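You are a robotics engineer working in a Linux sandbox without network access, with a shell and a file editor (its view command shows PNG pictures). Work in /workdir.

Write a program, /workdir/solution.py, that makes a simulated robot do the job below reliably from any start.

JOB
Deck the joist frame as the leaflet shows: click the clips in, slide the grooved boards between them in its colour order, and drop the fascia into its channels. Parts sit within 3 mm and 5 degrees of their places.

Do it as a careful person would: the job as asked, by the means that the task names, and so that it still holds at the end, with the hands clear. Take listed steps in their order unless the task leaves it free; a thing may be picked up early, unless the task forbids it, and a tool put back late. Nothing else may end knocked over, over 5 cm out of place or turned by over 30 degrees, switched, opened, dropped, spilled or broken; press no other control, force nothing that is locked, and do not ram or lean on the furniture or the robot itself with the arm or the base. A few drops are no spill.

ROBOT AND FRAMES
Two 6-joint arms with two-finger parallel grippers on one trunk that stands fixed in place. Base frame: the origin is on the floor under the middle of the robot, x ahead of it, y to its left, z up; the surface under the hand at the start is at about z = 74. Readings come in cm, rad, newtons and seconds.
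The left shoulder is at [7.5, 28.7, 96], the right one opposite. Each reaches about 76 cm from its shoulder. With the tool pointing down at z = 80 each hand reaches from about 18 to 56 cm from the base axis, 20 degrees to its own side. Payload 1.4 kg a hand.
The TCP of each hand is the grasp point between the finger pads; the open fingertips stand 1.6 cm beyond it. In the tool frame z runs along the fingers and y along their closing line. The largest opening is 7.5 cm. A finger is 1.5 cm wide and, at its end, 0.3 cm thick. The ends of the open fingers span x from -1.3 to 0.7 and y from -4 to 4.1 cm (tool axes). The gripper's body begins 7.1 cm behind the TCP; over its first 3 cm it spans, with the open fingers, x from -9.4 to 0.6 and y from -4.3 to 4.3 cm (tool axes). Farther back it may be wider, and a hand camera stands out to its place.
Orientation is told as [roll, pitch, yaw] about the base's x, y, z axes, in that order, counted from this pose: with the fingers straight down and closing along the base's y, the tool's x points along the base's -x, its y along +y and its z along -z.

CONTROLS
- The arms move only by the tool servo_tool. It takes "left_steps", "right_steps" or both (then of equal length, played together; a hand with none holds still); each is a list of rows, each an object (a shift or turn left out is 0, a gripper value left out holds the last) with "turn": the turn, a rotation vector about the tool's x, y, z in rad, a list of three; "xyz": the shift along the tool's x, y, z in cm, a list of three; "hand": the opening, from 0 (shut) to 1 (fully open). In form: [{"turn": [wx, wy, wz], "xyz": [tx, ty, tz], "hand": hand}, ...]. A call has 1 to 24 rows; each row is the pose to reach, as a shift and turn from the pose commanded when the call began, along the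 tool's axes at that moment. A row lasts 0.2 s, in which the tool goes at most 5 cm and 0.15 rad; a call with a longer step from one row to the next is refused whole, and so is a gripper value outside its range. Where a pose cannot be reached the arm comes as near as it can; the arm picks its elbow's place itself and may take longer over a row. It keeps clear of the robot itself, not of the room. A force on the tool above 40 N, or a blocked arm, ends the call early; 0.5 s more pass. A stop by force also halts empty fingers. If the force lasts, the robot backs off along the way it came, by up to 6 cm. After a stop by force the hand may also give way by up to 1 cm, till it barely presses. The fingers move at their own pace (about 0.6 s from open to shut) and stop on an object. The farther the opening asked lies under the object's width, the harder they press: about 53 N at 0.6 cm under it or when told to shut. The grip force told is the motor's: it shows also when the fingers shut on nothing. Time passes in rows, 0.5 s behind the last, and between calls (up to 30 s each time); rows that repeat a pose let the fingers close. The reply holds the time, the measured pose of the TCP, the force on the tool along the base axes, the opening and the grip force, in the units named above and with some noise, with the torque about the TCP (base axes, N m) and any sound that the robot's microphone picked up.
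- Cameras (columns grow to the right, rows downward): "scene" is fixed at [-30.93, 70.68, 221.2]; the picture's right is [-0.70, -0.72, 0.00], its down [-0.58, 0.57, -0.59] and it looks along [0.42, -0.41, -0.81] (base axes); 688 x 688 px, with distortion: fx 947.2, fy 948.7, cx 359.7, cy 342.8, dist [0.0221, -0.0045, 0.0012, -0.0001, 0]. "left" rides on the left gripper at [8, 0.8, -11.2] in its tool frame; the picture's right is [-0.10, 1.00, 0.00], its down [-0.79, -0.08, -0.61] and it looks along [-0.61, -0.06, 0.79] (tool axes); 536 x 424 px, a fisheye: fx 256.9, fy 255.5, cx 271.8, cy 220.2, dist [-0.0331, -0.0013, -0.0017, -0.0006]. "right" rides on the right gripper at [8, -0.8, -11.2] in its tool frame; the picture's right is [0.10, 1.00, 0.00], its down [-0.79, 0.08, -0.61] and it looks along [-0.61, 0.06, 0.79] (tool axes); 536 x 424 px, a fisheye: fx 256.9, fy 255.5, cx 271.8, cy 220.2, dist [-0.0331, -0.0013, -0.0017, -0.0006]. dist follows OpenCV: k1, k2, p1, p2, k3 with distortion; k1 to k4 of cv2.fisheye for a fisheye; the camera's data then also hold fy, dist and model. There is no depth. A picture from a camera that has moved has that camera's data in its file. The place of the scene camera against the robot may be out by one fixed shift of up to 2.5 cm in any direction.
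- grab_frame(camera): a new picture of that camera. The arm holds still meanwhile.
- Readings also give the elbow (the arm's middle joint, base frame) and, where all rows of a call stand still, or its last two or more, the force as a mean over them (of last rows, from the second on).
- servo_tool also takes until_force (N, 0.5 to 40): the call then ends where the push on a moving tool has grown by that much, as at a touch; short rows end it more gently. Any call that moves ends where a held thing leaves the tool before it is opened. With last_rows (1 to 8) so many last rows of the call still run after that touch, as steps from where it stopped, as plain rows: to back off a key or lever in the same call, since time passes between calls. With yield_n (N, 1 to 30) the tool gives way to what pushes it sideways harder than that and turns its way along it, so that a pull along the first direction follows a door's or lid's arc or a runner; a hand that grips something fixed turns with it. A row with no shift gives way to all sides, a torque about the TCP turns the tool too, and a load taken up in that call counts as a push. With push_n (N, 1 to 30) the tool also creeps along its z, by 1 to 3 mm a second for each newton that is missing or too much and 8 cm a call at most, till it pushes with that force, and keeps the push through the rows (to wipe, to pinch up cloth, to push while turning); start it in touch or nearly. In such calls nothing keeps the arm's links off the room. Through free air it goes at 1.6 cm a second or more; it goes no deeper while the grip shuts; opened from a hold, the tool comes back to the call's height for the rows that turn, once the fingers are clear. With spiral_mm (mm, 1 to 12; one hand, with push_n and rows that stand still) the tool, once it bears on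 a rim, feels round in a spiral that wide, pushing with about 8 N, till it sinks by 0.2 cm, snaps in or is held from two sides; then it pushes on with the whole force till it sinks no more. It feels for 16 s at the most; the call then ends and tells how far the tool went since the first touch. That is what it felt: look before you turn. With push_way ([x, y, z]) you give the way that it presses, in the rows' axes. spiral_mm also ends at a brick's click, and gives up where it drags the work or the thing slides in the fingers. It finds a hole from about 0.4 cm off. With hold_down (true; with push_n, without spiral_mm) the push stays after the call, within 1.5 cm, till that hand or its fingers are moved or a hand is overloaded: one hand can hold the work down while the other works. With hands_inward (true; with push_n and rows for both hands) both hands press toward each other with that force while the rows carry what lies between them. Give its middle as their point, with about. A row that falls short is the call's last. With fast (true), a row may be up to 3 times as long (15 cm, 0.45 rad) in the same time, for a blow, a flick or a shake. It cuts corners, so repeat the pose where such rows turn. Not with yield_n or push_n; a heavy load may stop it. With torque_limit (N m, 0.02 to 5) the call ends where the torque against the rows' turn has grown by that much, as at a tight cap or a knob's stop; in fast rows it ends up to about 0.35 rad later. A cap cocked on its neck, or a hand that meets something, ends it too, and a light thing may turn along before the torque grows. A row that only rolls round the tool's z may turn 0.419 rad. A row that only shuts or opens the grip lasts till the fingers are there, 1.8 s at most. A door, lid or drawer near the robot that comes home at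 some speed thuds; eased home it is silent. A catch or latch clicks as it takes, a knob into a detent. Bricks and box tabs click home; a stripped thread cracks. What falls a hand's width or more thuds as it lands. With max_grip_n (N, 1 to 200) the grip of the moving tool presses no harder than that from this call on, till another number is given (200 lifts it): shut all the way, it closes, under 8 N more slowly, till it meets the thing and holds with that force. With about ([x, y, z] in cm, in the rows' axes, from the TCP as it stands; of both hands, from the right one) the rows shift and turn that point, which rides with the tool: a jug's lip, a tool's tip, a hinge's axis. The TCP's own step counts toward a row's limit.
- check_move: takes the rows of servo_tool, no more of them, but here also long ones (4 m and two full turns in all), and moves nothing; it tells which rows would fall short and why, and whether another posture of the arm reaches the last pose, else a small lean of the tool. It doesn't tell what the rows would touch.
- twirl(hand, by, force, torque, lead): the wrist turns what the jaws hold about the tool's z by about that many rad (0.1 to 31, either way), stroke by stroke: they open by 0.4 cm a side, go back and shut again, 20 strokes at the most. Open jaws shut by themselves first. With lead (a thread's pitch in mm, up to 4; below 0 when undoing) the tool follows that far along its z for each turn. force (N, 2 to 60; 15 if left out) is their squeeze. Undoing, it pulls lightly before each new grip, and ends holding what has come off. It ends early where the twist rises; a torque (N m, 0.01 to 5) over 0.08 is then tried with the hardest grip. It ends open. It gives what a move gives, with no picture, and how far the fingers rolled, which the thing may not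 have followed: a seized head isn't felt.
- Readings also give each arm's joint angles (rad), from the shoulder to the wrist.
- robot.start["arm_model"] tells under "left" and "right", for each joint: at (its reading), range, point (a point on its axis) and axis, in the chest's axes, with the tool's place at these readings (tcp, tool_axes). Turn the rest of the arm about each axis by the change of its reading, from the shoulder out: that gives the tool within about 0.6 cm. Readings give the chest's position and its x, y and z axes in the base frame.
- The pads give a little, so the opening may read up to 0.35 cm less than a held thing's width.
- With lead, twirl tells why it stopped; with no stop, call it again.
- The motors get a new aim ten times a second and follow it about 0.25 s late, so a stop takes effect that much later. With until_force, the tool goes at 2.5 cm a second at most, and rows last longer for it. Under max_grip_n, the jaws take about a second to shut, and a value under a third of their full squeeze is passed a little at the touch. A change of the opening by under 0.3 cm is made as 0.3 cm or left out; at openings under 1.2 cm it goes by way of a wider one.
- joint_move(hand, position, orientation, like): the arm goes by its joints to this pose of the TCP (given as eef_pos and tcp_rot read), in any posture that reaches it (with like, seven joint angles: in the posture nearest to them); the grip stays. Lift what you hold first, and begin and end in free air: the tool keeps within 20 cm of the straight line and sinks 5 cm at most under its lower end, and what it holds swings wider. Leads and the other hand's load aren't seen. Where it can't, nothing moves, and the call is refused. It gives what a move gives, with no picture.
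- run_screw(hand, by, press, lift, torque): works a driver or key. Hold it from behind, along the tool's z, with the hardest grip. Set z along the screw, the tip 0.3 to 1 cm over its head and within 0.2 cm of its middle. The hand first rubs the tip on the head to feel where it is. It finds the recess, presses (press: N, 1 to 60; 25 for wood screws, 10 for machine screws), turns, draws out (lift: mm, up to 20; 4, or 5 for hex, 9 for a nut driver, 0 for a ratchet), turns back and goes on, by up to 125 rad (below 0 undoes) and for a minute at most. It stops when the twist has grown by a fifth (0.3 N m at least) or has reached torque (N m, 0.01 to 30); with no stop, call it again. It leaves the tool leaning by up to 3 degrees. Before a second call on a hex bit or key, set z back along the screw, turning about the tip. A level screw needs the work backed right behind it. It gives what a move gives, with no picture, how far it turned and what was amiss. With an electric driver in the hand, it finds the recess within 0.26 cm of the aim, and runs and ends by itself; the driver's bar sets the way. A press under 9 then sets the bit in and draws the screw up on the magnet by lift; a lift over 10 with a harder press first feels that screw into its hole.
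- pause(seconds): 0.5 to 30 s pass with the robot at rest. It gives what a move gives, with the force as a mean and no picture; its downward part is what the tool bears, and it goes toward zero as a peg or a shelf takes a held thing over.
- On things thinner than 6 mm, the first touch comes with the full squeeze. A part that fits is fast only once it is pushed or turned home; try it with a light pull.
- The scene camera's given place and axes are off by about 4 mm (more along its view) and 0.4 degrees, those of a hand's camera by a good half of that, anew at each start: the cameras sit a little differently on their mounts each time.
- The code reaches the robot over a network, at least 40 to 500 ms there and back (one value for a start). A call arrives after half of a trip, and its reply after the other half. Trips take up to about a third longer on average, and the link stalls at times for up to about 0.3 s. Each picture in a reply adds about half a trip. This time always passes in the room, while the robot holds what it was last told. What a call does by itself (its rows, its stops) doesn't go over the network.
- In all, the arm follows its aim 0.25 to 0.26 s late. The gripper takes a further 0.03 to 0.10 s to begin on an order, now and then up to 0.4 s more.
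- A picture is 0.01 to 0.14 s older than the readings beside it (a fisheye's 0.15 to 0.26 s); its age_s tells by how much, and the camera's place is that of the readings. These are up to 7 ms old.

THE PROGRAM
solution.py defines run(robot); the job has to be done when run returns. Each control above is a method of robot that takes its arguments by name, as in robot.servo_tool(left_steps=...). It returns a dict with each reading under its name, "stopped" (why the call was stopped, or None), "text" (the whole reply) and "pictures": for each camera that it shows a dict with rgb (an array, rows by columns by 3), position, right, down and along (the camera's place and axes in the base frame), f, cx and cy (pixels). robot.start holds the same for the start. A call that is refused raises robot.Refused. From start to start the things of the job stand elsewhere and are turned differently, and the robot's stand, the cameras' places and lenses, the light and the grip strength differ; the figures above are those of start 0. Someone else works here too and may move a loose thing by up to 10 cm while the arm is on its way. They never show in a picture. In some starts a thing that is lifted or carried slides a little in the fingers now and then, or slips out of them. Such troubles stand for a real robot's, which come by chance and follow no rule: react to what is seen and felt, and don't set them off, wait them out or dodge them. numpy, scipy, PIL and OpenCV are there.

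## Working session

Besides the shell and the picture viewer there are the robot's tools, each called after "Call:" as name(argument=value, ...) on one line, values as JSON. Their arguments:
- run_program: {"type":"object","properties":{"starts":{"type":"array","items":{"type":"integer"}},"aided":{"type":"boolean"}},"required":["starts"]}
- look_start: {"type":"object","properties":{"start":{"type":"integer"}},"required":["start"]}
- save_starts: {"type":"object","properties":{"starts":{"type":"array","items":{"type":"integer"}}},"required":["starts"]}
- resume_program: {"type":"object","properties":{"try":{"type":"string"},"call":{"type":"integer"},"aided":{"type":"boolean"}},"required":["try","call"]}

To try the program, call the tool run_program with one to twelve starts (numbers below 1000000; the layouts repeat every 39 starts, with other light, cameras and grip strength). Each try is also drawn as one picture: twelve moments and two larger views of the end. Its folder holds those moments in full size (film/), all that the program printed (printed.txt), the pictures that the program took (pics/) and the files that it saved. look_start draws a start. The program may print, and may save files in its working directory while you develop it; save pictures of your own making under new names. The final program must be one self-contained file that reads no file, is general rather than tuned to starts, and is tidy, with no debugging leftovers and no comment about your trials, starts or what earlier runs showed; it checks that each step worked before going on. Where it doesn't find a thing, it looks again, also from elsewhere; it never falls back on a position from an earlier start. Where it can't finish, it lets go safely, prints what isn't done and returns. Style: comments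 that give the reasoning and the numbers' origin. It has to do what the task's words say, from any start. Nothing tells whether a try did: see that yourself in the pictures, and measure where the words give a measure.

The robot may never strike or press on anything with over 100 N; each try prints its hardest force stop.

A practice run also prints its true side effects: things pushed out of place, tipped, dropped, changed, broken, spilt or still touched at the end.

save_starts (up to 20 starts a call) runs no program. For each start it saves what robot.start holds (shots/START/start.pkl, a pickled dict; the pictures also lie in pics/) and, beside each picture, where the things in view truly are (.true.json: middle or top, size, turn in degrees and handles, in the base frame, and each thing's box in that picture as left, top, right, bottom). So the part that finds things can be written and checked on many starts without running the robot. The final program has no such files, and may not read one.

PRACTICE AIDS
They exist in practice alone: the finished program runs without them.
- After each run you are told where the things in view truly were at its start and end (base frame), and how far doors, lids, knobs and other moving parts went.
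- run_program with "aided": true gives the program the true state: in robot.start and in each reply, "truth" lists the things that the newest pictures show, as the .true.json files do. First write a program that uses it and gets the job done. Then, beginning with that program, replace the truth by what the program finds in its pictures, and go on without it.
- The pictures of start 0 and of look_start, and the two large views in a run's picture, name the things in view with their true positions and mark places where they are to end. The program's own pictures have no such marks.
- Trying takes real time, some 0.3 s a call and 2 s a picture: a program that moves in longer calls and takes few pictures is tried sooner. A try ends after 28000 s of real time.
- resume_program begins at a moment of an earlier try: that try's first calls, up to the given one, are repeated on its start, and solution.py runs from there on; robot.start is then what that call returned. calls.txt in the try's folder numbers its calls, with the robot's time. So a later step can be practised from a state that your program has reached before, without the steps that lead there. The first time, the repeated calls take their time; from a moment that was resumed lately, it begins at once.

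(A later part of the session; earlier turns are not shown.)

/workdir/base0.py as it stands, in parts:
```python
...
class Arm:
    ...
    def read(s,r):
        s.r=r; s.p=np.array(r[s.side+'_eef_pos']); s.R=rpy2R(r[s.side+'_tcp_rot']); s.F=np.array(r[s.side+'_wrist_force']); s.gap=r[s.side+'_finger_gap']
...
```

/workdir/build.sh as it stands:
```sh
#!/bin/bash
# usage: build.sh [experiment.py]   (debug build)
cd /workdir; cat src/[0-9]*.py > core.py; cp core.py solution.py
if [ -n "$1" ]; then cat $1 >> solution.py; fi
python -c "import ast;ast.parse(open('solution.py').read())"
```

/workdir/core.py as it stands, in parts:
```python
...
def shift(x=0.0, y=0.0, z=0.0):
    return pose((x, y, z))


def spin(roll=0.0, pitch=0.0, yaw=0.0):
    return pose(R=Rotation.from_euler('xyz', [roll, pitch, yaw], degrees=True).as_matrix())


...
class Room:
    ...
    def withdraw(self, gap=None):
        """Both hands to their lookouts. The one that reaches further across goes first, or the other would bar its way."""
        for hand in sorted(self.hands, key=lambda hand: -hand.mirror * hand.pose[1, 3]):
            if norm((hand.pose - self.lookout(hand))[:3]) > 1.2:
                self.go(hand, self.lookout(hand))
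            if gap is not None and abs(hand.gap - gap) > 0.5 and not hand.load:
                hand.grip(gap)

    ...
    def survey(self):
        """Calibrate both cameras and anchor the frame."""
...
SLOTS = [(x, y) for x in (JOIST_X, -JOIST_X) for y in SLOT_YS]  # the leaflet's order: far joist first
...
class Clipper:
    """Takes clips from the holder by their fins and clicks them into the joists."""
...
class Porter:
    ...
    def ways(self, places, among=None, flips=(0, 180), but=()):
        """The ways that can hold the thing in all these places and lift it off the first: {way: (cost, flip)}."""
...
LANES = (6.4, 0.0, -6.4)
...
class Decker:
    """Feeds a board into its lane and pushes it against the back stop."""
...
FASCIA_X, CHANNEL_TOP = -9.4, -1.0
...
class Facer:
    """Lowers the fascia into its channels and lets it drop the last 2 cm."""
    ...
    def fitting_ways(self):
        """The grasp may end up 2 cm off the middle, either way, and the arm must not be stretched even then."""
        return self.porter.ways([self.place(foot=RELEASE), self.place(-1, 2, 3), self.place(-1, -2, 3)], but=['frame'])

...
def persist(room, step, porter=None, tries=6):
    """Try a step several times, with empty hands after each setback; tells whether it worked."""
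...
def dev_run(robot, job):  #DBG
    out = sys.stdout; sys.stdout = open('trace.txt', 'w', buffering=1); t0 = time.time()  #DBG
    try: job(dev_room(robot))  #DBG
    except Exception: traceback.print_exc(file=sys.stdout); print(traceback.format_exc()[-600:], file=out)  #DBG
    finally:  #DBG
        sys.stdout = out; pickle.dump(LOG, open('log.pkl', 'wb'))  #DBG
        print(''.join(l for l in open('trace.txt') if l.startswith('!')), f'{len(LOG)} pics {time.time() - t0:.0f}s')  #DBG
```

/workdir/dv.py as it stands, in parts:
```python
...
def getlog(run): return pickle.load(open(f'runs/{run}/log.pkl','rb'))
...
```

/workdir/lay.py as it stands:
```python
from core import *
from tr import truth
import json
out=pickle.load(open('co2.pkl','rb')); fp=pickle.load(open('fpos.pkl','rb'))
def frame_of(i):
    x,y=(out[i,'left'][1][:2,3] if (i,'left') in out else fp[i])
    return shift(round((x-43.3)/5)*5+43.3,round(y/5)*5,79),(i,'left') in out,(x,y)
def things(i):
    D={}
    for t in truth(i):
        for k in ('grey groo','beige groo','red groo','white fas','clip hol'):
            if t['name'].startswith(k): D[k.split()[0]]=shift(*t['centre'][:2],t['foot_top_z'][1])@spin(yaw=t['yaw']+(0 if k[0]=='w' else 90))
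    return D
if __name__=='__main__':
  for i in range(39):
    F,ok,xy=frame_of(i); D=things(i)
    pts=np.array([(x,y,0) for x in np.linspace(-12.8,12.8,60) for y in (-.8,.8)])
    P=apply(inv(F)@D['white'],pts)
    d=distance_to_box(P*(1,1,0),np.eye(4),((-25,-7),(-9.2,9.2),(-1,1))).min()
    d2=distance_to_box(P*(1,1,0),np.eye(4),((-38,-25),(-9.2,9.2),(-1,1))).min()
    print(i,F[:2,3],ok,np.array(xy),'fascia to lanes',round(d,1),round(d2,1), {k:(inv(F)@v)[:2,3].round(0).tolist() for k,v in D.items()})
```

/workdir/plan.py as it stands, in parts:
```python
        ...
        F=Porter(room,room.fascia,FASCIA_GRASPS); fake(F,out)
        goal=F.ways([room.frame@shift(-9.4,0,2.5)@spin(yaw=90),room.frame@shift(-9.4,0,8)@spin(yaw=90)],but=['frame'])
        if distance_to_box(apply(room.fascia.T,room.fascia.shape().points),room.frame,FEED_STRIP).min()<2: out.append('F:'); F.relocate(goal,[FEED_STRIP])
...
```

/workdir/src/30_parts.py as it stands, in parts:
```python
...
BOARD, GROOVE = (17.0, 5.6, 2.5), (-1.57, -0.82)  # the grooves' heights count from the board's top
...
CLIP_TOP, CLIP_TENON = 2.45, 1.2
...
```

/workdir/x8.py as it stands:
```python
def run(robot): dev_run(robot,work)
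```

```bash
cd /workdir && python - <<'E'
import re
s=open('plan.py').read()
s=s.replace("goal=F.ways([room.frame@shift(-9.4,0,2.5)@spin(yaw=90),room.frame@shift(-9.4,0,8)@spin(yaw=90)],but=['frame'])","goal=Facer(room).fitting_ways(); out.append(f'[{len(goal)}]')")
open('plan.py','w').write(s)
E
./build.sh x8.py && timeout 550 python plan.py > plan.out 2>&1; cat plan.out | cut -c1-170
```

```text
0 [53.3  5. ] [33] F: r15/3 ->[-21. -27.]@90 | l25/5 ->[ 3. 21.]@0 l10/2 | l10/2 | l10/2 | F r25/5 8s
1 [53.3  5. ] [33] F: r15/3 ->[-18. -27.]@-60 | l10/2 | l25/5 ->[ 3. 30.]@0 l10/2 | l10/2 | F r25/5 18s
2 [48.3  0. ] [40] F: r15/3 ->[-21. -27.]@90 | l0/0 | l0/0 | l5/1 | F r15/3 2s
3 [43.3  5. ] [39] | l0/0 | l0/0 | l0/0 | F r15/3 1s
4 [53.3 10. ] [29] F: r15/3 ->[-24. -27.]@90 | l10/2 | l15/3 | l10/2 | F l20/4 7s
5 [43.3 10. ] [36] F: r15/3 ->[-18. -27.]@90 | l0/0 | l0/0 | l0/0 | F r15/3 3s
6 [43.3  0. ] [40] | l0/0 | l0/0 | l0/0 | F r15/3 1s
7 [53.3 10. ] [29] F: r15/3 ->[-18. -24.]@120 | l15/3 | l10/2 | l10/2 | F l20/4 11s
8 [53.3  5. ] [33] F: r15/3 ->[-18. -27.]@90 | l10/2 | l10/2 | l10/2 | F r25/5 10s
9 [48.3 15. ] [29] F: l15/3 ->[-18. -24.]@-60 | l0/0 | l0/0 | l0/0 | F l15/3 2s
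10 [58.3  5. ] [22] | l20/4 | l20/4 | l20/4 | F r40/8 2s
11 [58.3 -5. ] [23] | l20/4 | l25/5 | l40/8 | F r20/4 2s
12 [53.3  5. ] [33] | l25/5 ->[ 3. 21.]@0 l10/2 | l10/2 | l10/2 | F r25/5 2s
13 [48.3  5. ] [37] | l0/0 | l5/1 | l0/0 | F r15/3 1s
14 [43.3  5. ] [39] F: l25/5 ->[-21. -27.]@-90 | l0/0 | l0/0 | l0/0 | F r15/3 12s
15 [43.3 -5. ] [39] F: r15/3 ->[-21. -27.]@90 | l0/0 | l0/0 | r0/0 | F r15/3 3s
16 [53.3 -5. ] [33] | l25/5 ->[ 3. 24.]@0 l10/2 | l15/3 | r10/2 | F r15/3 2s
17 [53.3  0. ] [34] F: r15/3 ->[-24. -27.]@90 | l10/2 | l10/2 | l15/3 | F r15/3 2s
18 [53.3  0. ] [34] | l10/2 | l15/3 | l15/3 | F r15/3 1s
19 [53.3  5. ] [33] | l10/2 | l10/2 | l10/2 | F r25/5 1s
20 [43.3  5. ] [39] F: r15/3 ->[-18. -27.]@90 | l0/0 | l0/0 | l0/0 | F r15/3 2s
21 [48.3 -5. ] [37] F: r15/3 ->[-12. -18.]@0 | l0/0 | l5/1 | l20/4 ->[-18.  18.]@-90 r0/0 | F r15/3 8s
22 [43.3  0. ] [40] | l0/0 | l0/0 | r25/5 ->[-18.  24.]@90 l0/0 | F r15/3 9s
23 [43.3  5. ] [39] | l0/0 | l0/0 | l0/0 | F r15/3 1s
24 [43.3  0. ] [40] F: r15/3 ->[-18. -27.]@90 | l0/0 | l0/0 | l0/0 | F r15/3 2s
25 [53.3  0. ] [34] F: r15/3 ->[-12. -18.]@0 | l10/2 | l10/2 | l15/3 | F r15/3 3s
26 [48.3 15. ] [29] F: r15/3 ->[-21. -27.]@90 | l0/0 | l20/4 ->[ 3. 33.]@0 l0/0 | l0/0 | F l15/3 6s
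27 [53.3  5. ] [33] F: r15/3 ->[-18. -27.]@90 | l10/2 | l10/2 | l10/2 | F r25/5 11s
28 [48.3 -5. ] [37] | l0/0 | l0/0 | r5/1 | F r15/3 1s
29 [43.3 10. ] [36] | l0/0 | l0/0 | l0/0 | F l15/3 1s
30 [43.3 10. ] [36] | l0/0 | l0/0 | l0/0 | F l15/3 1s
31 [43.3 10. ] [36] F: r15/3 ->[-18. -24.]@120 | l0/0 | l0/0 | l0/0 | F l15/3 2s
32 [53.3  0. ] [34] | l10/2 | l25/5 ->[ 3. 21.]@0 l10/2 | l15/3 | F r15/3 4s
33 [53.3  5. ] [33] F: r15/3 ->[-18. -30.]@-60 | l10/2 | l10/2 | l10/2 | F r25/5 11s
34 [48.3 10. ] [33] F: r15/3 ->[-24. -27.]@90 | l0/0 | l20/4 ->[ 3. 33.]@0 l0/0 | l0/0 | F l15/3 10s
35 [43.3  0. ] [40] | l0/0 | l0/0 | r0/0 | F r15/3 1s
36 [43.3 -5. ] [39] F: r15/3 ->[-18. -27.]@90 | l0/0 | l0/0 | l20/4 ->[-18.  21.]@-90 r0/0 | F r15/3 9s
37 [43.3 15. ] [31] | l0/0 | l0/0 | l0/0 | F l15/3 1s
38 [53.3  0. ] [34] F: r15/3 ->[-18. -24.]@-60 | l10/2 | l10/2 | r10/2 | F r15/3 3s
```

```bash
cd /workdir && cat > x13.py <<'E'
def job(room):
    clipper, facer = Clipper(room), Facer(room)
    deckers = [Decker(room, board, lane) for board, lane in zip((room.grey, room.beige, room.red), LANES)]
    room.survey()
    loose=[(-5.0,3.2),(5.0,-3.2),(-5.0,-3.2),(5.0,9.6)]
    orig=clipper.set
    def st(slot,click):
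        if click and slot in loose:
            orig(slot,False); room.parked.remove(slot); room.clicked.append(slot)
        else: orig(slot,click)
    clipper.set=st
    for slot in SLOTS: persist(room,functools.partial(clipper.fit,slot))
    def tamp(x,y):
        aside = sum(0.15 * np.sign(y - lane) for lane in room.laid if abs(y - lane) < BOARD[1])
        for h in room.hands: h.sounds.clear()
        room.tamp(np.array([x, y + aside, CLIP_TOP + 0.1]), 22)
        print('! tamp',x,y,[h.sounds for h in room.hands])
    tamp(5,9.6)
    persist(room,deckers[0].lay,deckers[0].porter); tamp(-5,3.2)
    persist(room,deckers[1].lay,deckers[1].porter); tamp(5,-3.2)
    persist(room,deckers[2].lay,deckers[2].porter); tamp(-5,-3.2)
    persist(room,facer.fit,facer.porter)
    room.tamp(np.array([FASCIA_X - 0.2, 9, 2.7]), 8)
    persist(room,facer.fit,facer.porter)
    room.withdraw()
def run(robot): dev_run(robot,job)
E
./build.sh x13.py; cat last.sh ctx.sh
```

```text
#!/bin/bash
# trace of run dir prefix $1 (newest by default), cut to $2 columns
d=$(ls -d /workdir/runs/${1}* | tail -1); cut -c1-${2:-190} $d/trace.txt
#!/bin/bash
# usage: ctx.sh run pattern nth before after [keepmoves]
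f=/workdir/runs/$1/trace.txt; [ -f $f ] || f=$(ls -d /workdir/runs/${1}* | tail -1)/trace.txt
n=$(grep -n -- "$2" $f | sed -n ${3:-1}p | cut -d: -f1)
sed -n "$((n-${4:-12})),$((n+${5:-0}))p" $f | sed -e 's/ \+/ /g' -e 's/\[ /[/g' -e 's/ \]/]/g' | awk '/^ ?pic /{p=$2; next} {if(p!=""){printf "#%s",p; p=""} print}' | cut -c1-${W:-200}
```

Call:
run_program(starts=[3,10,18,9], aided=true)

```text
start 3: the program ran to its end; ended at 803 s after 468 calls; force stops 0; side effects: none; picture: runs/038_start3/film.png
truly, at the start (base frame, cm): grey grooved board middle [47.0, 27.7, 75.2], turned -82.0 degrees; beige grooved board middle [51.9, 38.5, 75.2], turned -93.0 degrees; red grooved board middle [25.1, 28.2, 75.2], turned -22.0 degrees; white fascia board middle [23.6, -23.0, 77.7], turned -80.0 degrees; black deck clip middle [33.1, -13.5, 76.6], turned -86.0 degrees; black deck clip middle [33.3, -17.2, 76.6], turned -86.0 degrees; black deck clip middle [33.6, -21.0, 76.6], turned -86.0 degrees; black deck clip middle [33.9, -24.8, 76.6], turned -86.0 degrees; black deck clip middle [38.1, -13.1, 76.6], turned -86.0 degrees; black deck clip middle [38.3, -16.9, 76.6], turned -86.0 degrees; black deck clip middle [38.6, -20.7, 76.6], turned -86.0 degrees; black deck clip middle [38.9, -24.5, 76.6], turned -86.0 degrees; clip holder middle [36.0, -19.0, 75.0], turned -86.0 degrees; deck leaflet middle [67.2, -4.3, 87.3], turned -89.0 degrees
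truly, at the end (base frame, cm): grey grooved board middle [43.2, 11.4, 80.2], turned -90.0 degrees; beige grooved board middle [43.2, 5.0, 80.2], turned -90.0 degrees; red grooved board middle [43.3, -1.5, 80.2], turned 90.0 degrees; white fascia board middle [33.7, 4.9, 77.7], turned 90.0 degrees; black deck clip middle [48.2, 14.6, 79.6], turned -91.0 degrees; black deck clip middle [38.2, -4.6, 79.6], turned -89.0 degrees; black deck clip middle [48.2, 8.2, 79.6], turned -90.0 degrees; black deck clip middle [38.2, 8.2, 79.6], turned -90.0 degrees; black deck clip middle [48.2, -4.6, 79.6], turned -90.0 degrees; black deck clip middle [38.2, 14.6, 79.6], turned -90.0 degrees; black deck clip middle [38.2, 1.8, 79.6], turned -90.0 degrees; clip holder middle [35.7, -18.8, 75.0], turned -86.0 degrees; orange border piece middle [37.2, 53.9, 75.1], turned -1.0 degrees; folded blue t-shirt middle [34.7, -60.2, 77.1], turned -89.0 degrees; folded blue t-shirt middle [35.0, -59.8, 75.0], turned -91.0 degrees; brown border piece middle [37.2, 60.5, 75.1], turned 1.0 degrees
! rim
! rim
! rim
! rim
! tamp 5 9.6 [{'snap'}, set()]
! tamp -5 3.2 [{'snap'}, set()]
! back out beige board [-6.1  -0.04 -0.92]
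! push again 0.2699498906647335
! tamp 5 -3.2 [set(), {'snap'}]
! back out red board [-6.19 -0.07 -0.35]
! back out red board [-6.18  0.04 -0.36]
! tamp -5 -3.2 [set(), {'snap'}]
 141 pics 733s

start 10: the program ran to its end; ended at 817 s after 421 calls; force stops 0; side effects: none; picture: runs/038_start10/film.png
truly, at the start (base frame, cm): grey grooved board middle [63.1, 26.1, 75.2], turned -89.0 degrees; beige grooved board middle [64.3, 37.9, 75.2], turned -87.0 degrees; red grooved board middle [42.8, 31.8, 75.2], turned 172.0 degrees; white fascia board middle [35.0, -22.7, 77.7], turned -86.0 degrees; black deck clip middle [46.3, -18.6, 76.6], turned -71.0 degrees; black deck clip middle [47.6, -22.2, 76.6], turned -71.0 degrees; black deck clip middle [48.8, -25.8, 76.6], turned -71.0 degrees; black deck clip middle [50.1, -29.4, 76.6], turned -71.0 degrees; black deck clip middle [51.1, -17.0, 76.6], turned -71.0 degrees; black deck clip middle [52.3, -20.6, 76.6], turned -71.0 degrees; black deck clip middle [53.5, -24.2, 76.6], turned -71.0 degrees; black deck clip middle [54.8, -27.8, 76.6], turned -71.0 degrees; folded blue t-shirt middle [49.8, -60.2, 77.1], turned -89.0 degrees; folded blue t-shirt middle [50.1, -59.8, 75.0], turned -91.0 degrees; clip holder middle [50.6, -23.2, 75.0], turned -71.0 degrees
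truly, at the end (base frame, cm): grey grooved board middle [58.2, 11.4, 80.2], turned -91.0 degrees; beige grooved board middle [58.2, 5.0, 80.2], turned -90.0 degrees; red grooved board middle [42.8, 31.8, 75.2], turned 172.0 degrees; white fascia board middle [35.0, -22.7, 77.7], turned -86.0 degrees; black deck clip middle [63.2, 14.6, 79.6], turned -92.0 degrees; black deck clip middle [63.2, 8.2, 79.6], turned -90.0 degrees; black deck clip middle [63.2, -4.6, 79.6], turned -91.0 degrees; black deck clip middle [53.2, 14.6, 79.6], turned -90.0 degrees; black deck clip middle [53.2, 8.2, 79.6], turned -90.0 degrees; black deck clip middle [53.2, 1.8, 79.8], turned -90.0 degrees; black deck clip middle [63.2, 1.8, 79.8], turned -90.0 degrees; clip holder middle [49.7, -23.3, 75.0], turned -71.0 degrees; deck leaflet middle [84.4, 11.0, 87.3], turned -88.0 degrees
olution.py", line 2144, in dev_run
    try: job(dev_room(robot))  #DBG
         ~~~^^^^^^^^^^^^^^^^^
  File "solution.py", line 2168, in job
    persist(room,deckers[1].lay,deckers[1].porter); tamp(5,-3.2)
                                                    ~~~~^^^^^^^^
  File "solution.py", line 2164, in tamp
    room.tamp(np.array([x, y + aside, CLIP_TOP + 0.1]), 22)
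    ~~~~~~~~~^^^^^^^^^^^^^^^^^^^^^^^^^^^^^^^^^^^^^^^^^^^^^^
  File "solution.py", line 1016, in tamp
    raise Setback('no hand reaches the part that stands proud')
<run_path>.Setback: no hand reaches the part that stands proud

! rim
! 143.8 127.3 what the left hand held has slipped out
! rim
! 513.2 558.8 no hand can bring a clip to its slot
! 513.2 558.8 no hand can bring a clip to its slot
! 513.2 558.8 no hand can bring a clip to its slot
! 513.2 558.8 no hand can bring a clip to its slot
! 513.2 558.8 no hand can bring a clip to its slot
! 513.2 558.8 no hand can bring a clip to its slot
! tamp 5 9.6 [{'snap'}, set()]
! tamp -5 3.2 [{'snap'}, set()]
! 734.9 721.7 what the left hand held has slipped out
 127 pics 662s

start 18: the program ran to its end; ended at 988 s after 497 calls; force stops 0; side effects: none; picture: runs/038_start18/film.png
truly, at the start (base frame, cm): grey grooved board middle [55.5, 20.1, 75.2], turned -81.0 degrees; beige grooved board middle [64.0, 32.7, 75.2], turned 82.0 degrees; red grooved board middle [34.6, 24.2, 75.2], turned -25.0 degrees; white fascia board middle [29.5, -27.8, 77.7], turned -91.0 degrees; black deck clip middle [47.8, -20.2, 76.6], turned -81.0 degrees; black deck clip middle [48.4, -23.9, 76.6], turned -81.0 degrees; black deck clip middle [49.1, -27.7, 76.6], turned -81.0 degrees; black deck clip middle [49.7, -31.4, 76.6], turned -81.0 degrees; black deck clip middle [52.8, -19.3, 76.6], turned -81.0 degrees; black deck clip middle [53.4, -23.1, 76.6], turned -81.0 degrees; black deck clip middle [54.0, -26.8, 76.6], turned -81.0 degrees; black deck clip middle [54.6, -30.6, 76.6], turned -81.0 degrees; folded blue t-shirt middle [44.7, -65.2, 77.1], turned -89.0 degrees; folded blue t-shirt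 middle [45.0, -64.8, 75.0], turned -91.0 degrees
truly, at the end (base frame, cm): grey grooved board middle [53.2, 6.4, 80.2], turned -90.0 degrees; beige grooved board middle [53.2, 0.0, 80.2], turned 90.0 degrees; red grooved board middle [53.3, -6.4, 80.2], turned -90.0 degrees; white fascia board middle [43.7, 0.1, 77.7], turned 90.0 degrees; black deck clip middle [58.2, 9.6, 79.6], turned -90.0 degrees; black deck clip middle [58.2, -3.2, 79.6], turned -90.0 degrees; black deck clip middle [58.2, -9.6, 79.6], turned -90.0 degrees; black deck clip middle [58.2, 3.2, 79.6], turned -91.0 degrees; black deck clip middle [48.2, 9.6, 79.6], turned -90.0 degrees; black deck clip middle [48.2, 3.2, 79.6], turned -90.0 degrees; black deck clip middle [48.2, -3.2, 79.6], turned -92.0 degrees; black deck clip middle [48.2, -9.6, 79.6], turned -90.0 degrees; clip holder middle [50.3, -25.5, 75.0], turned -80.0 degrees; orange border piece middle [47.2, 48.9, 75.1], turned -1.0 degrees; brown border piece middle [47.2, 55.5, 75.1], turned 1.0 degrees
! rim
! tamp 5 9.6 [{'snap'}, set()]
! 412.9 404.9 the grey board is not where it was
! tamp -5 3.2 [{'snap'}, set()]
! 565.5 544.2 what the left hand held has slipped out
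! back out beige board [-7.06 -0.06 -0.72]
! back out beige board [-6.27  0.25 -0.28]
! tamp 5 -3.2 [set(), {'snap'}]
! back out red board [-6.1  -0.12 -0.4 ]
! back out red board [-6.24 -0.4  -0.62]
! tamp -5 -3.2 [set(), {'snap'}]
 152 pics 863s

start 9: the program ran to its end; ended at 919 s after 526 calls; force stops 0; side effects: none; picture: runs/038_start9/film.png
truly, at the start (base frame, cm): grey grooved board middle [49.5, 36.5, 75.2], turned -71.0 degrees; beige grooved board middle [49.6, 50.0, 75.2], turned -93.0 degrees; red grooved board middle [29.5, 42.3, 75.2], turned -18.0 degrees; white fascia board middle [29.9, -3.2, 77.7], turned -103.0 degrees; black deck clip middle [42.5, -11.9, 76.6], turned -61.0 degrees; black deck clip middle [44.3, -15.3, 76.6], turned -61.0 degrees; black deck clip middle [46.1, -18.6, 76.6], turned -61.0 degrees; black deck clip middle [47.9, -22.0, 76.6], turned -61.0 degrees; black deck clip middle [46.9, -9.5, 76.6], turned -61.0 degrees; black deck clip middle [48.7, -12.9, 76.6], turned -61.0 degrees; black deck clip middle [50.5, -16.2, 76.6], turned -61.0 degrees; black deck clip middle [52.3, -19.6, 76.6], turned -61.0 degrees; folded blue t-shirt middle [39.7, -50.2, 77.1], turned -89.0 degrees; folded blue t-shirt middle [40.0, -49.8, 75.0], turned -91.0 degrees; clip holder middle [47.4, -15.8, 75.0], turned -61.0 degrees
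truly, at the end (base frame, cm): grey grooved board middle [48.3, 21.3, 80.2], turned -90.0 degrees; beige grooved board middle [48.3, 15.0, 80.2], turned -90.0 degrees; red grooved board middle [48.2, 8.6, 80.2], turned -90.0 degrees; white fascia board middle [38.7, 15.0, 77.7], turned -90.0 degrees; black deck clip middle [53.2, 24.6, 79.6], turned -90.0 degrees; black deck clip middle [53.2, 18.2, 79.6], turned -90.0 degrees; black deck clip middle [53.2, 11.8, 79.6], turned -90.0 degrees; black deck clip middle [53.2, 5.4, 79.6], turned -90.0 degrees; black deck clip middle [43.2, 24.6, 79.6], turned -90.0 degrees; black deck clip middle [43.2, 18.2, 79.6], turned -90.0 degrees; black deck clip middle [43.2, 11.8, 79.6], turned -90.0 degrees; black deck clip middle [43.2, 5.4, 79.6], turned -90.0 degrees; clip holder middle [46.6, -16.3, 75.0], turned -62.0 degrees; folded blue t-shirt middle [39.7, -50.2, 77.1], turned -89.0 degrees; folded blue t-shirt middle [40.0, -49.8, 75.0], turned -91.0 degrees
! tamp 5 9.6 [{'snap'}, set()]
! 490.3 454.5 what the left hand held has slipped out
! tamp -5 3.2 [{'snap'}, set()]
! tamp 5 -3.2 [{'snap'}, set()]
! tamp -5 -3.2 [{'snap'}, set()]
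 162 pics 813s
```

```bash
cd /workdir && W=230 ./ctx.sh 038_start10 'slipped out' 1 16 30; ls runs/038_start10 runs/038_start10/film; cat q9.py
```

```text
 r t=121.6 n=6 at [51.84 -4.74 85.01] lag [-0.08 -0.24 -0.46] F [0.7 1. 0.] gap 1.65/0 
HOP ('slot', (-5.0, -9.6)) left 45 (5.0, 3.2)
 r t=127.3 n=21 at [27.96 -45.04 102.03] lag [-0.04 -0.04 0.03] F [-0.5 1.4 -0.8] gap 1.65/0 
 l t=132.6 n=23 at [52.22 -4.51 86.32] lag [0.07 0.09 0.17] F [-0.5 2. -0.3] gap 1.65/0 
#20 frame 0.92/274 offset [-0.73 -0.73 0.74] twist [-3.7 -2.78 0.04]
 l t=134.6 n=4 at [52.17 -4.7 84.23] lag [0.09 -0.02 0.44] F [-0.2 0.5 -0.2] gap 1.65/0 
#21 frame 0.90/265 offset [-0.73 -0.74 0.78] twist [-3.78 -2.75 0.04]
 l t=136.5 n=4 at [52.19 -4.73 82.2] lag [0.13 -0.15 0.48] F [0.9 -0.3 1.2] gap 1.65/0 
 l t=137.6 n=2 at [52.2 -4.59 82.17] lag [0.18 -0.15 0.49] F [-0.3 0.3 0.8] gap 1.65/0 
 grasp off [-0.29 0.01 1.51] [-179.98 45.27 -179.86]
 l t=139.2 n=3 at [52.33 -4.62 82.25] lag [0.31 -0.18 0.57] F [-0.2 0.5 1.] gap 0.56/51 
 held [1.65 0. 2.82] [180. -45.98 180.] tip [-0.14 0. 1.6] [180. 45.98 180.]
 l t=141.1 n=6 at [52. -4.21 83.89] lag [-0.02 0.23 -0.79] F [-0.3 2.1 -1.1] gap 0.56/51 
 l t=143.8 n=11 at [61.97 8.08 88.44] lag [-0.41 -0.08 1.79] F [0.7 0. -0.1] gap 0.0/39 ['stopped in row 8 (left hand): the held thing left the tool; the commanded pose is now the measured one']
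Setback: what the left hand held has slipped out.
! 143.8 127.3 what the left hand held has slipped out
HOP ('seat', (-2.5, -1.9)) right 30 (-5.0, -9.6)
 l t=149.9 n=21 at [28.09 45.09 101.74] lag [0.09 0.09 -0.26] F [-0.2 -0.5 -0.5] gap 0.0/39 
 r t=153.7 n=15 at [48.31 -27.05 84.61] lag [0.11 -0.45 0.42] F [-0.6 0.2 0.1] gap 1.65/0 
#22 clip holder 0.99/124 moved [-0.44 -0.14 -0.4] [-0.94 1.73 0.68]
 at [50.52 -23.7 76.] [0. 0. 19.44] twist [-0.51 1.39 3.55]
 r t=156.0 n=6 at [48.2 -26.33 80.83] lag [0.1 -0.25 0.26] F [-0.2 -0.2 0.4] gap 1.65/0 
 r t=157.2 n=2 at [48.24 -26.45 80.88] lag [0.14 -0.17 0.15] F [-0.9 0.3 -0.6] gap 1.65/0 
#23 clip holder 1.00/111 moved [0. -0.06 0.03] [-0.04 -0.17 -0.07]
 at [50.51 -23.76 76.] [0. 0. 19.37] twist [-0.52 1.57 3.55]
 r t=158.9 n=3 at [48.32 -26.59 79.4] lag [0.27 -0.17 0.37] F [-0.7 -0.3 0.9] gap 1.65/0 
 r t=160.0 n=2 at [48.21 -26.58 79.15] lag [0.3 -0.17 0.33] F [1.1 0.2 0.6] gap 1.65/0 
 grasp off [-0.33 -0.01 1.46] [-179.85 29.98 -180.]
 r t=161.6 n=3 at [48.23 -26.62 79.16] lag [0.32 -0.21 0.34] F [-1.5 -0.6 1.1] gap 0.56/52 
 held [1.05 0. 3.04] [180. -29.86 180.] tip [-0.32 0. 1.47] [180. 29.86 180.]
 r t=163.5 n=6 at [47.72 -26.65 81.34] lag [-0.19 -0.24 -0.48] F [0. 0.7 -0.6] gap 0.56/51 
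 r t=167.1 n=14 at [52.98 -4.94 87.02] lag [0.38 -0.35 0.36] F [-0.4 -0.3 0.3] gap 0.56/51 
#24 clip 1.00/46 moved [0.09 0.02 -0.] [0.32 -1.27 0.32]
 frame 0.95/268 offset [0. -0.83 -0.57] twist [-1.76 2.62 3.59]
 clip at [0.33 -0.52 4.63] [-1.1 -0.54 0.03]
 r t=170.6 n=12 at [52.45 -4.64 83.6] lag [0.24 -0.39 0.14] F [0.2 0.6 0.8] gap 0.56/51 
#25 clip 0.98/49 moved [-0.02 -0.01 -0.1] [-0.08 0.71 0.01]
 frame 0.90/254 offset [0.03 -0.82 -0.57] twist [-1.83 2.59 3.59]
 clip at [-0.13 -0.05 1.32] [-0.11 0.82 0.2]
 r t=174.3 n=13 at [52.78 -4.49 84.15] lag [0.42 -0.3 0.36] F [-0.4 -0.1 0.4] gap 0.56/51 
runs/038_start10:
calls.txt
film
film.png
log.pkl
pics
printed.txt
solution.py
trace.txt

runs/038_start10/film:
00_0s.png
01_39s.png
02_67s.png
03_108s.png
04_144s.png
05_205s.png
06_256s.png
07_355s.png
08_439s.png
09_604s.png
10_706s.png
11_817s.png
from dv import *
import sys
L=getlog(sys.argv[1]); ims=[]
for i in map(int,sys.argv[2:]):
    l=L[i]; v=mkview(l); ims.append(overlay(v,[],(20,0,516,424),1.5,mask=False,label=i))
sheet(ims,min(3,len(ims)) if len(ims)!=4 else 2,'v/a.png')
```

View /workdir/runs/038_start10/film.png

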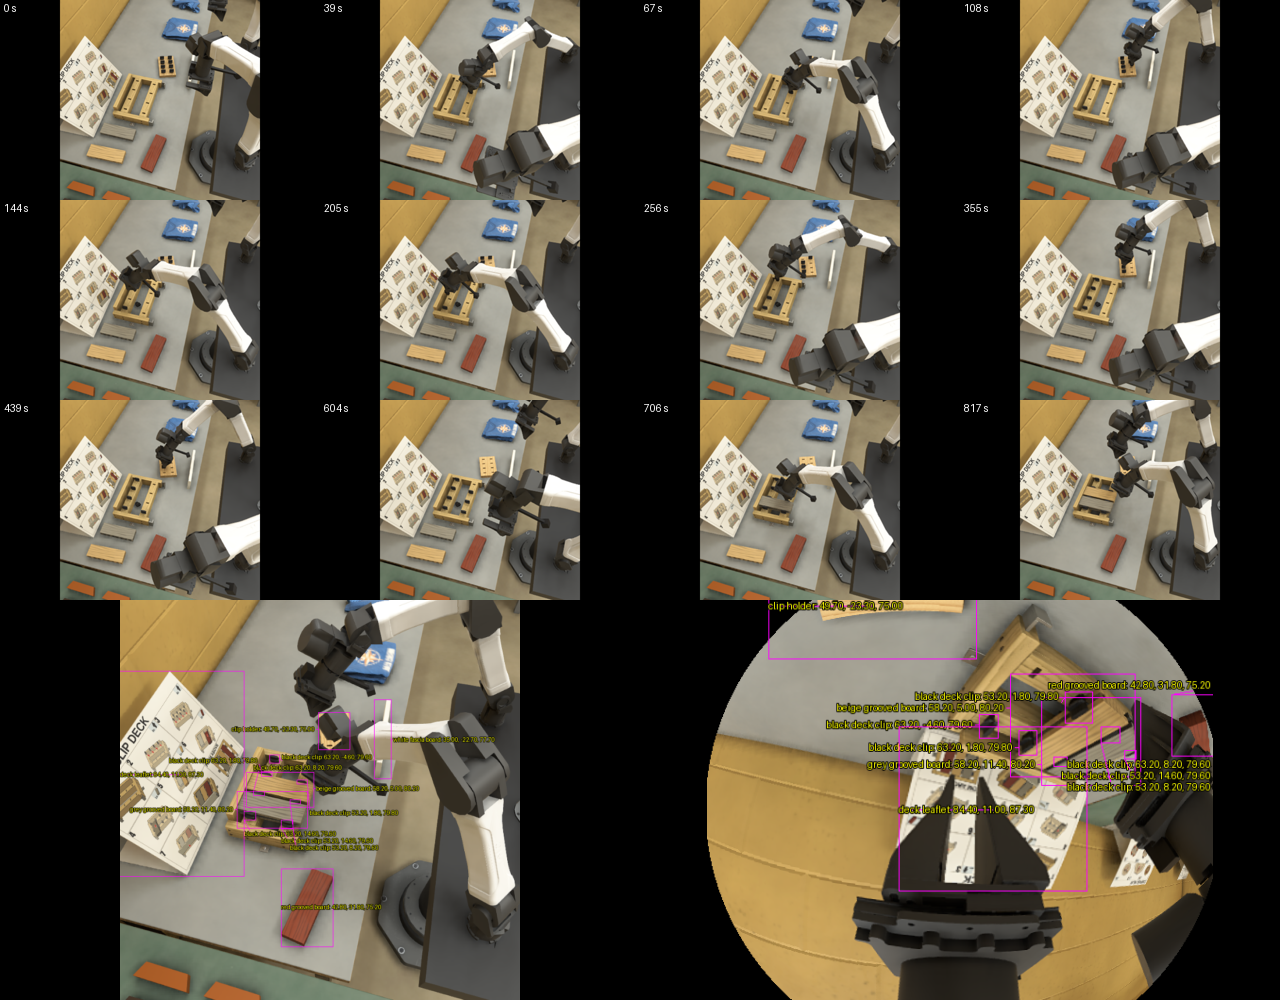

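```bash
cd /workdir && python - <<'E'
from dv import *
L=getlog('038_start10')
for i in range(20,34):
    t=L[i]['truth']
    print(i,L[i]['side'],L[i]['t'],[ (np.round(x.get('middle',x.get('top')),1).tolist(),x.get('turn', x.get('turned'))) for x in t if 'deck clip' in x['name'] and x.get('middle',x.get('top'))[1]>-10])
print(L[25]['truth'][0])
E
python q9.py 038_start10 24 28 30 33; grep -l "slipped out" runs/*/trace.txt | wc -l; for f in $(grep -l "slipped out" runs/*/trace.txt); do echo $f $(grep -h '^! .*slipped' $f | cut -c1-16) $(grep -h -B12 'Setback.*slipped' $f | grep -o 'gap [0-9.]*/5[0-9]' | tail -1); done
```

```text
10
runs/020_start3/trace.txt ! 2.6 43.7 what gap 1.56/50
runs/023_start21/trace.txt ! 466.6 452.9 wh gap 5.57/55
runs/031_start12/trace.txt ! 562.4 546.9 wh gap 5.57/50
runs/031_start4/trace.txt ! 537.3 523.9 wh gap 5.56/52
runs/036_start47/trace.txt ! 527.2 550.6 wh gap 1.56/59
runs/037_start57/trace.txt ! 712.9 726.5 wh gap 1.55/52
runs/037_start66/trace.txt ! 795.9 807.0 wh gap 1.57/57
runs/038_start10/trace.txt ! 143.8 127.3 wh ! 734.9 721.7 wh gap 5.57/51
runs/038_start18/trace.txt ! 565.5 544.2 wh gap 5.58/52
runs/038_start9/trace.txt ! 490.3 454.5 wh gap 5.57/51Traceback (most recent call last):
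  File "<stdin>", line 5, in <module>
TypeError: 'NoneType' object is not subscriptable
```

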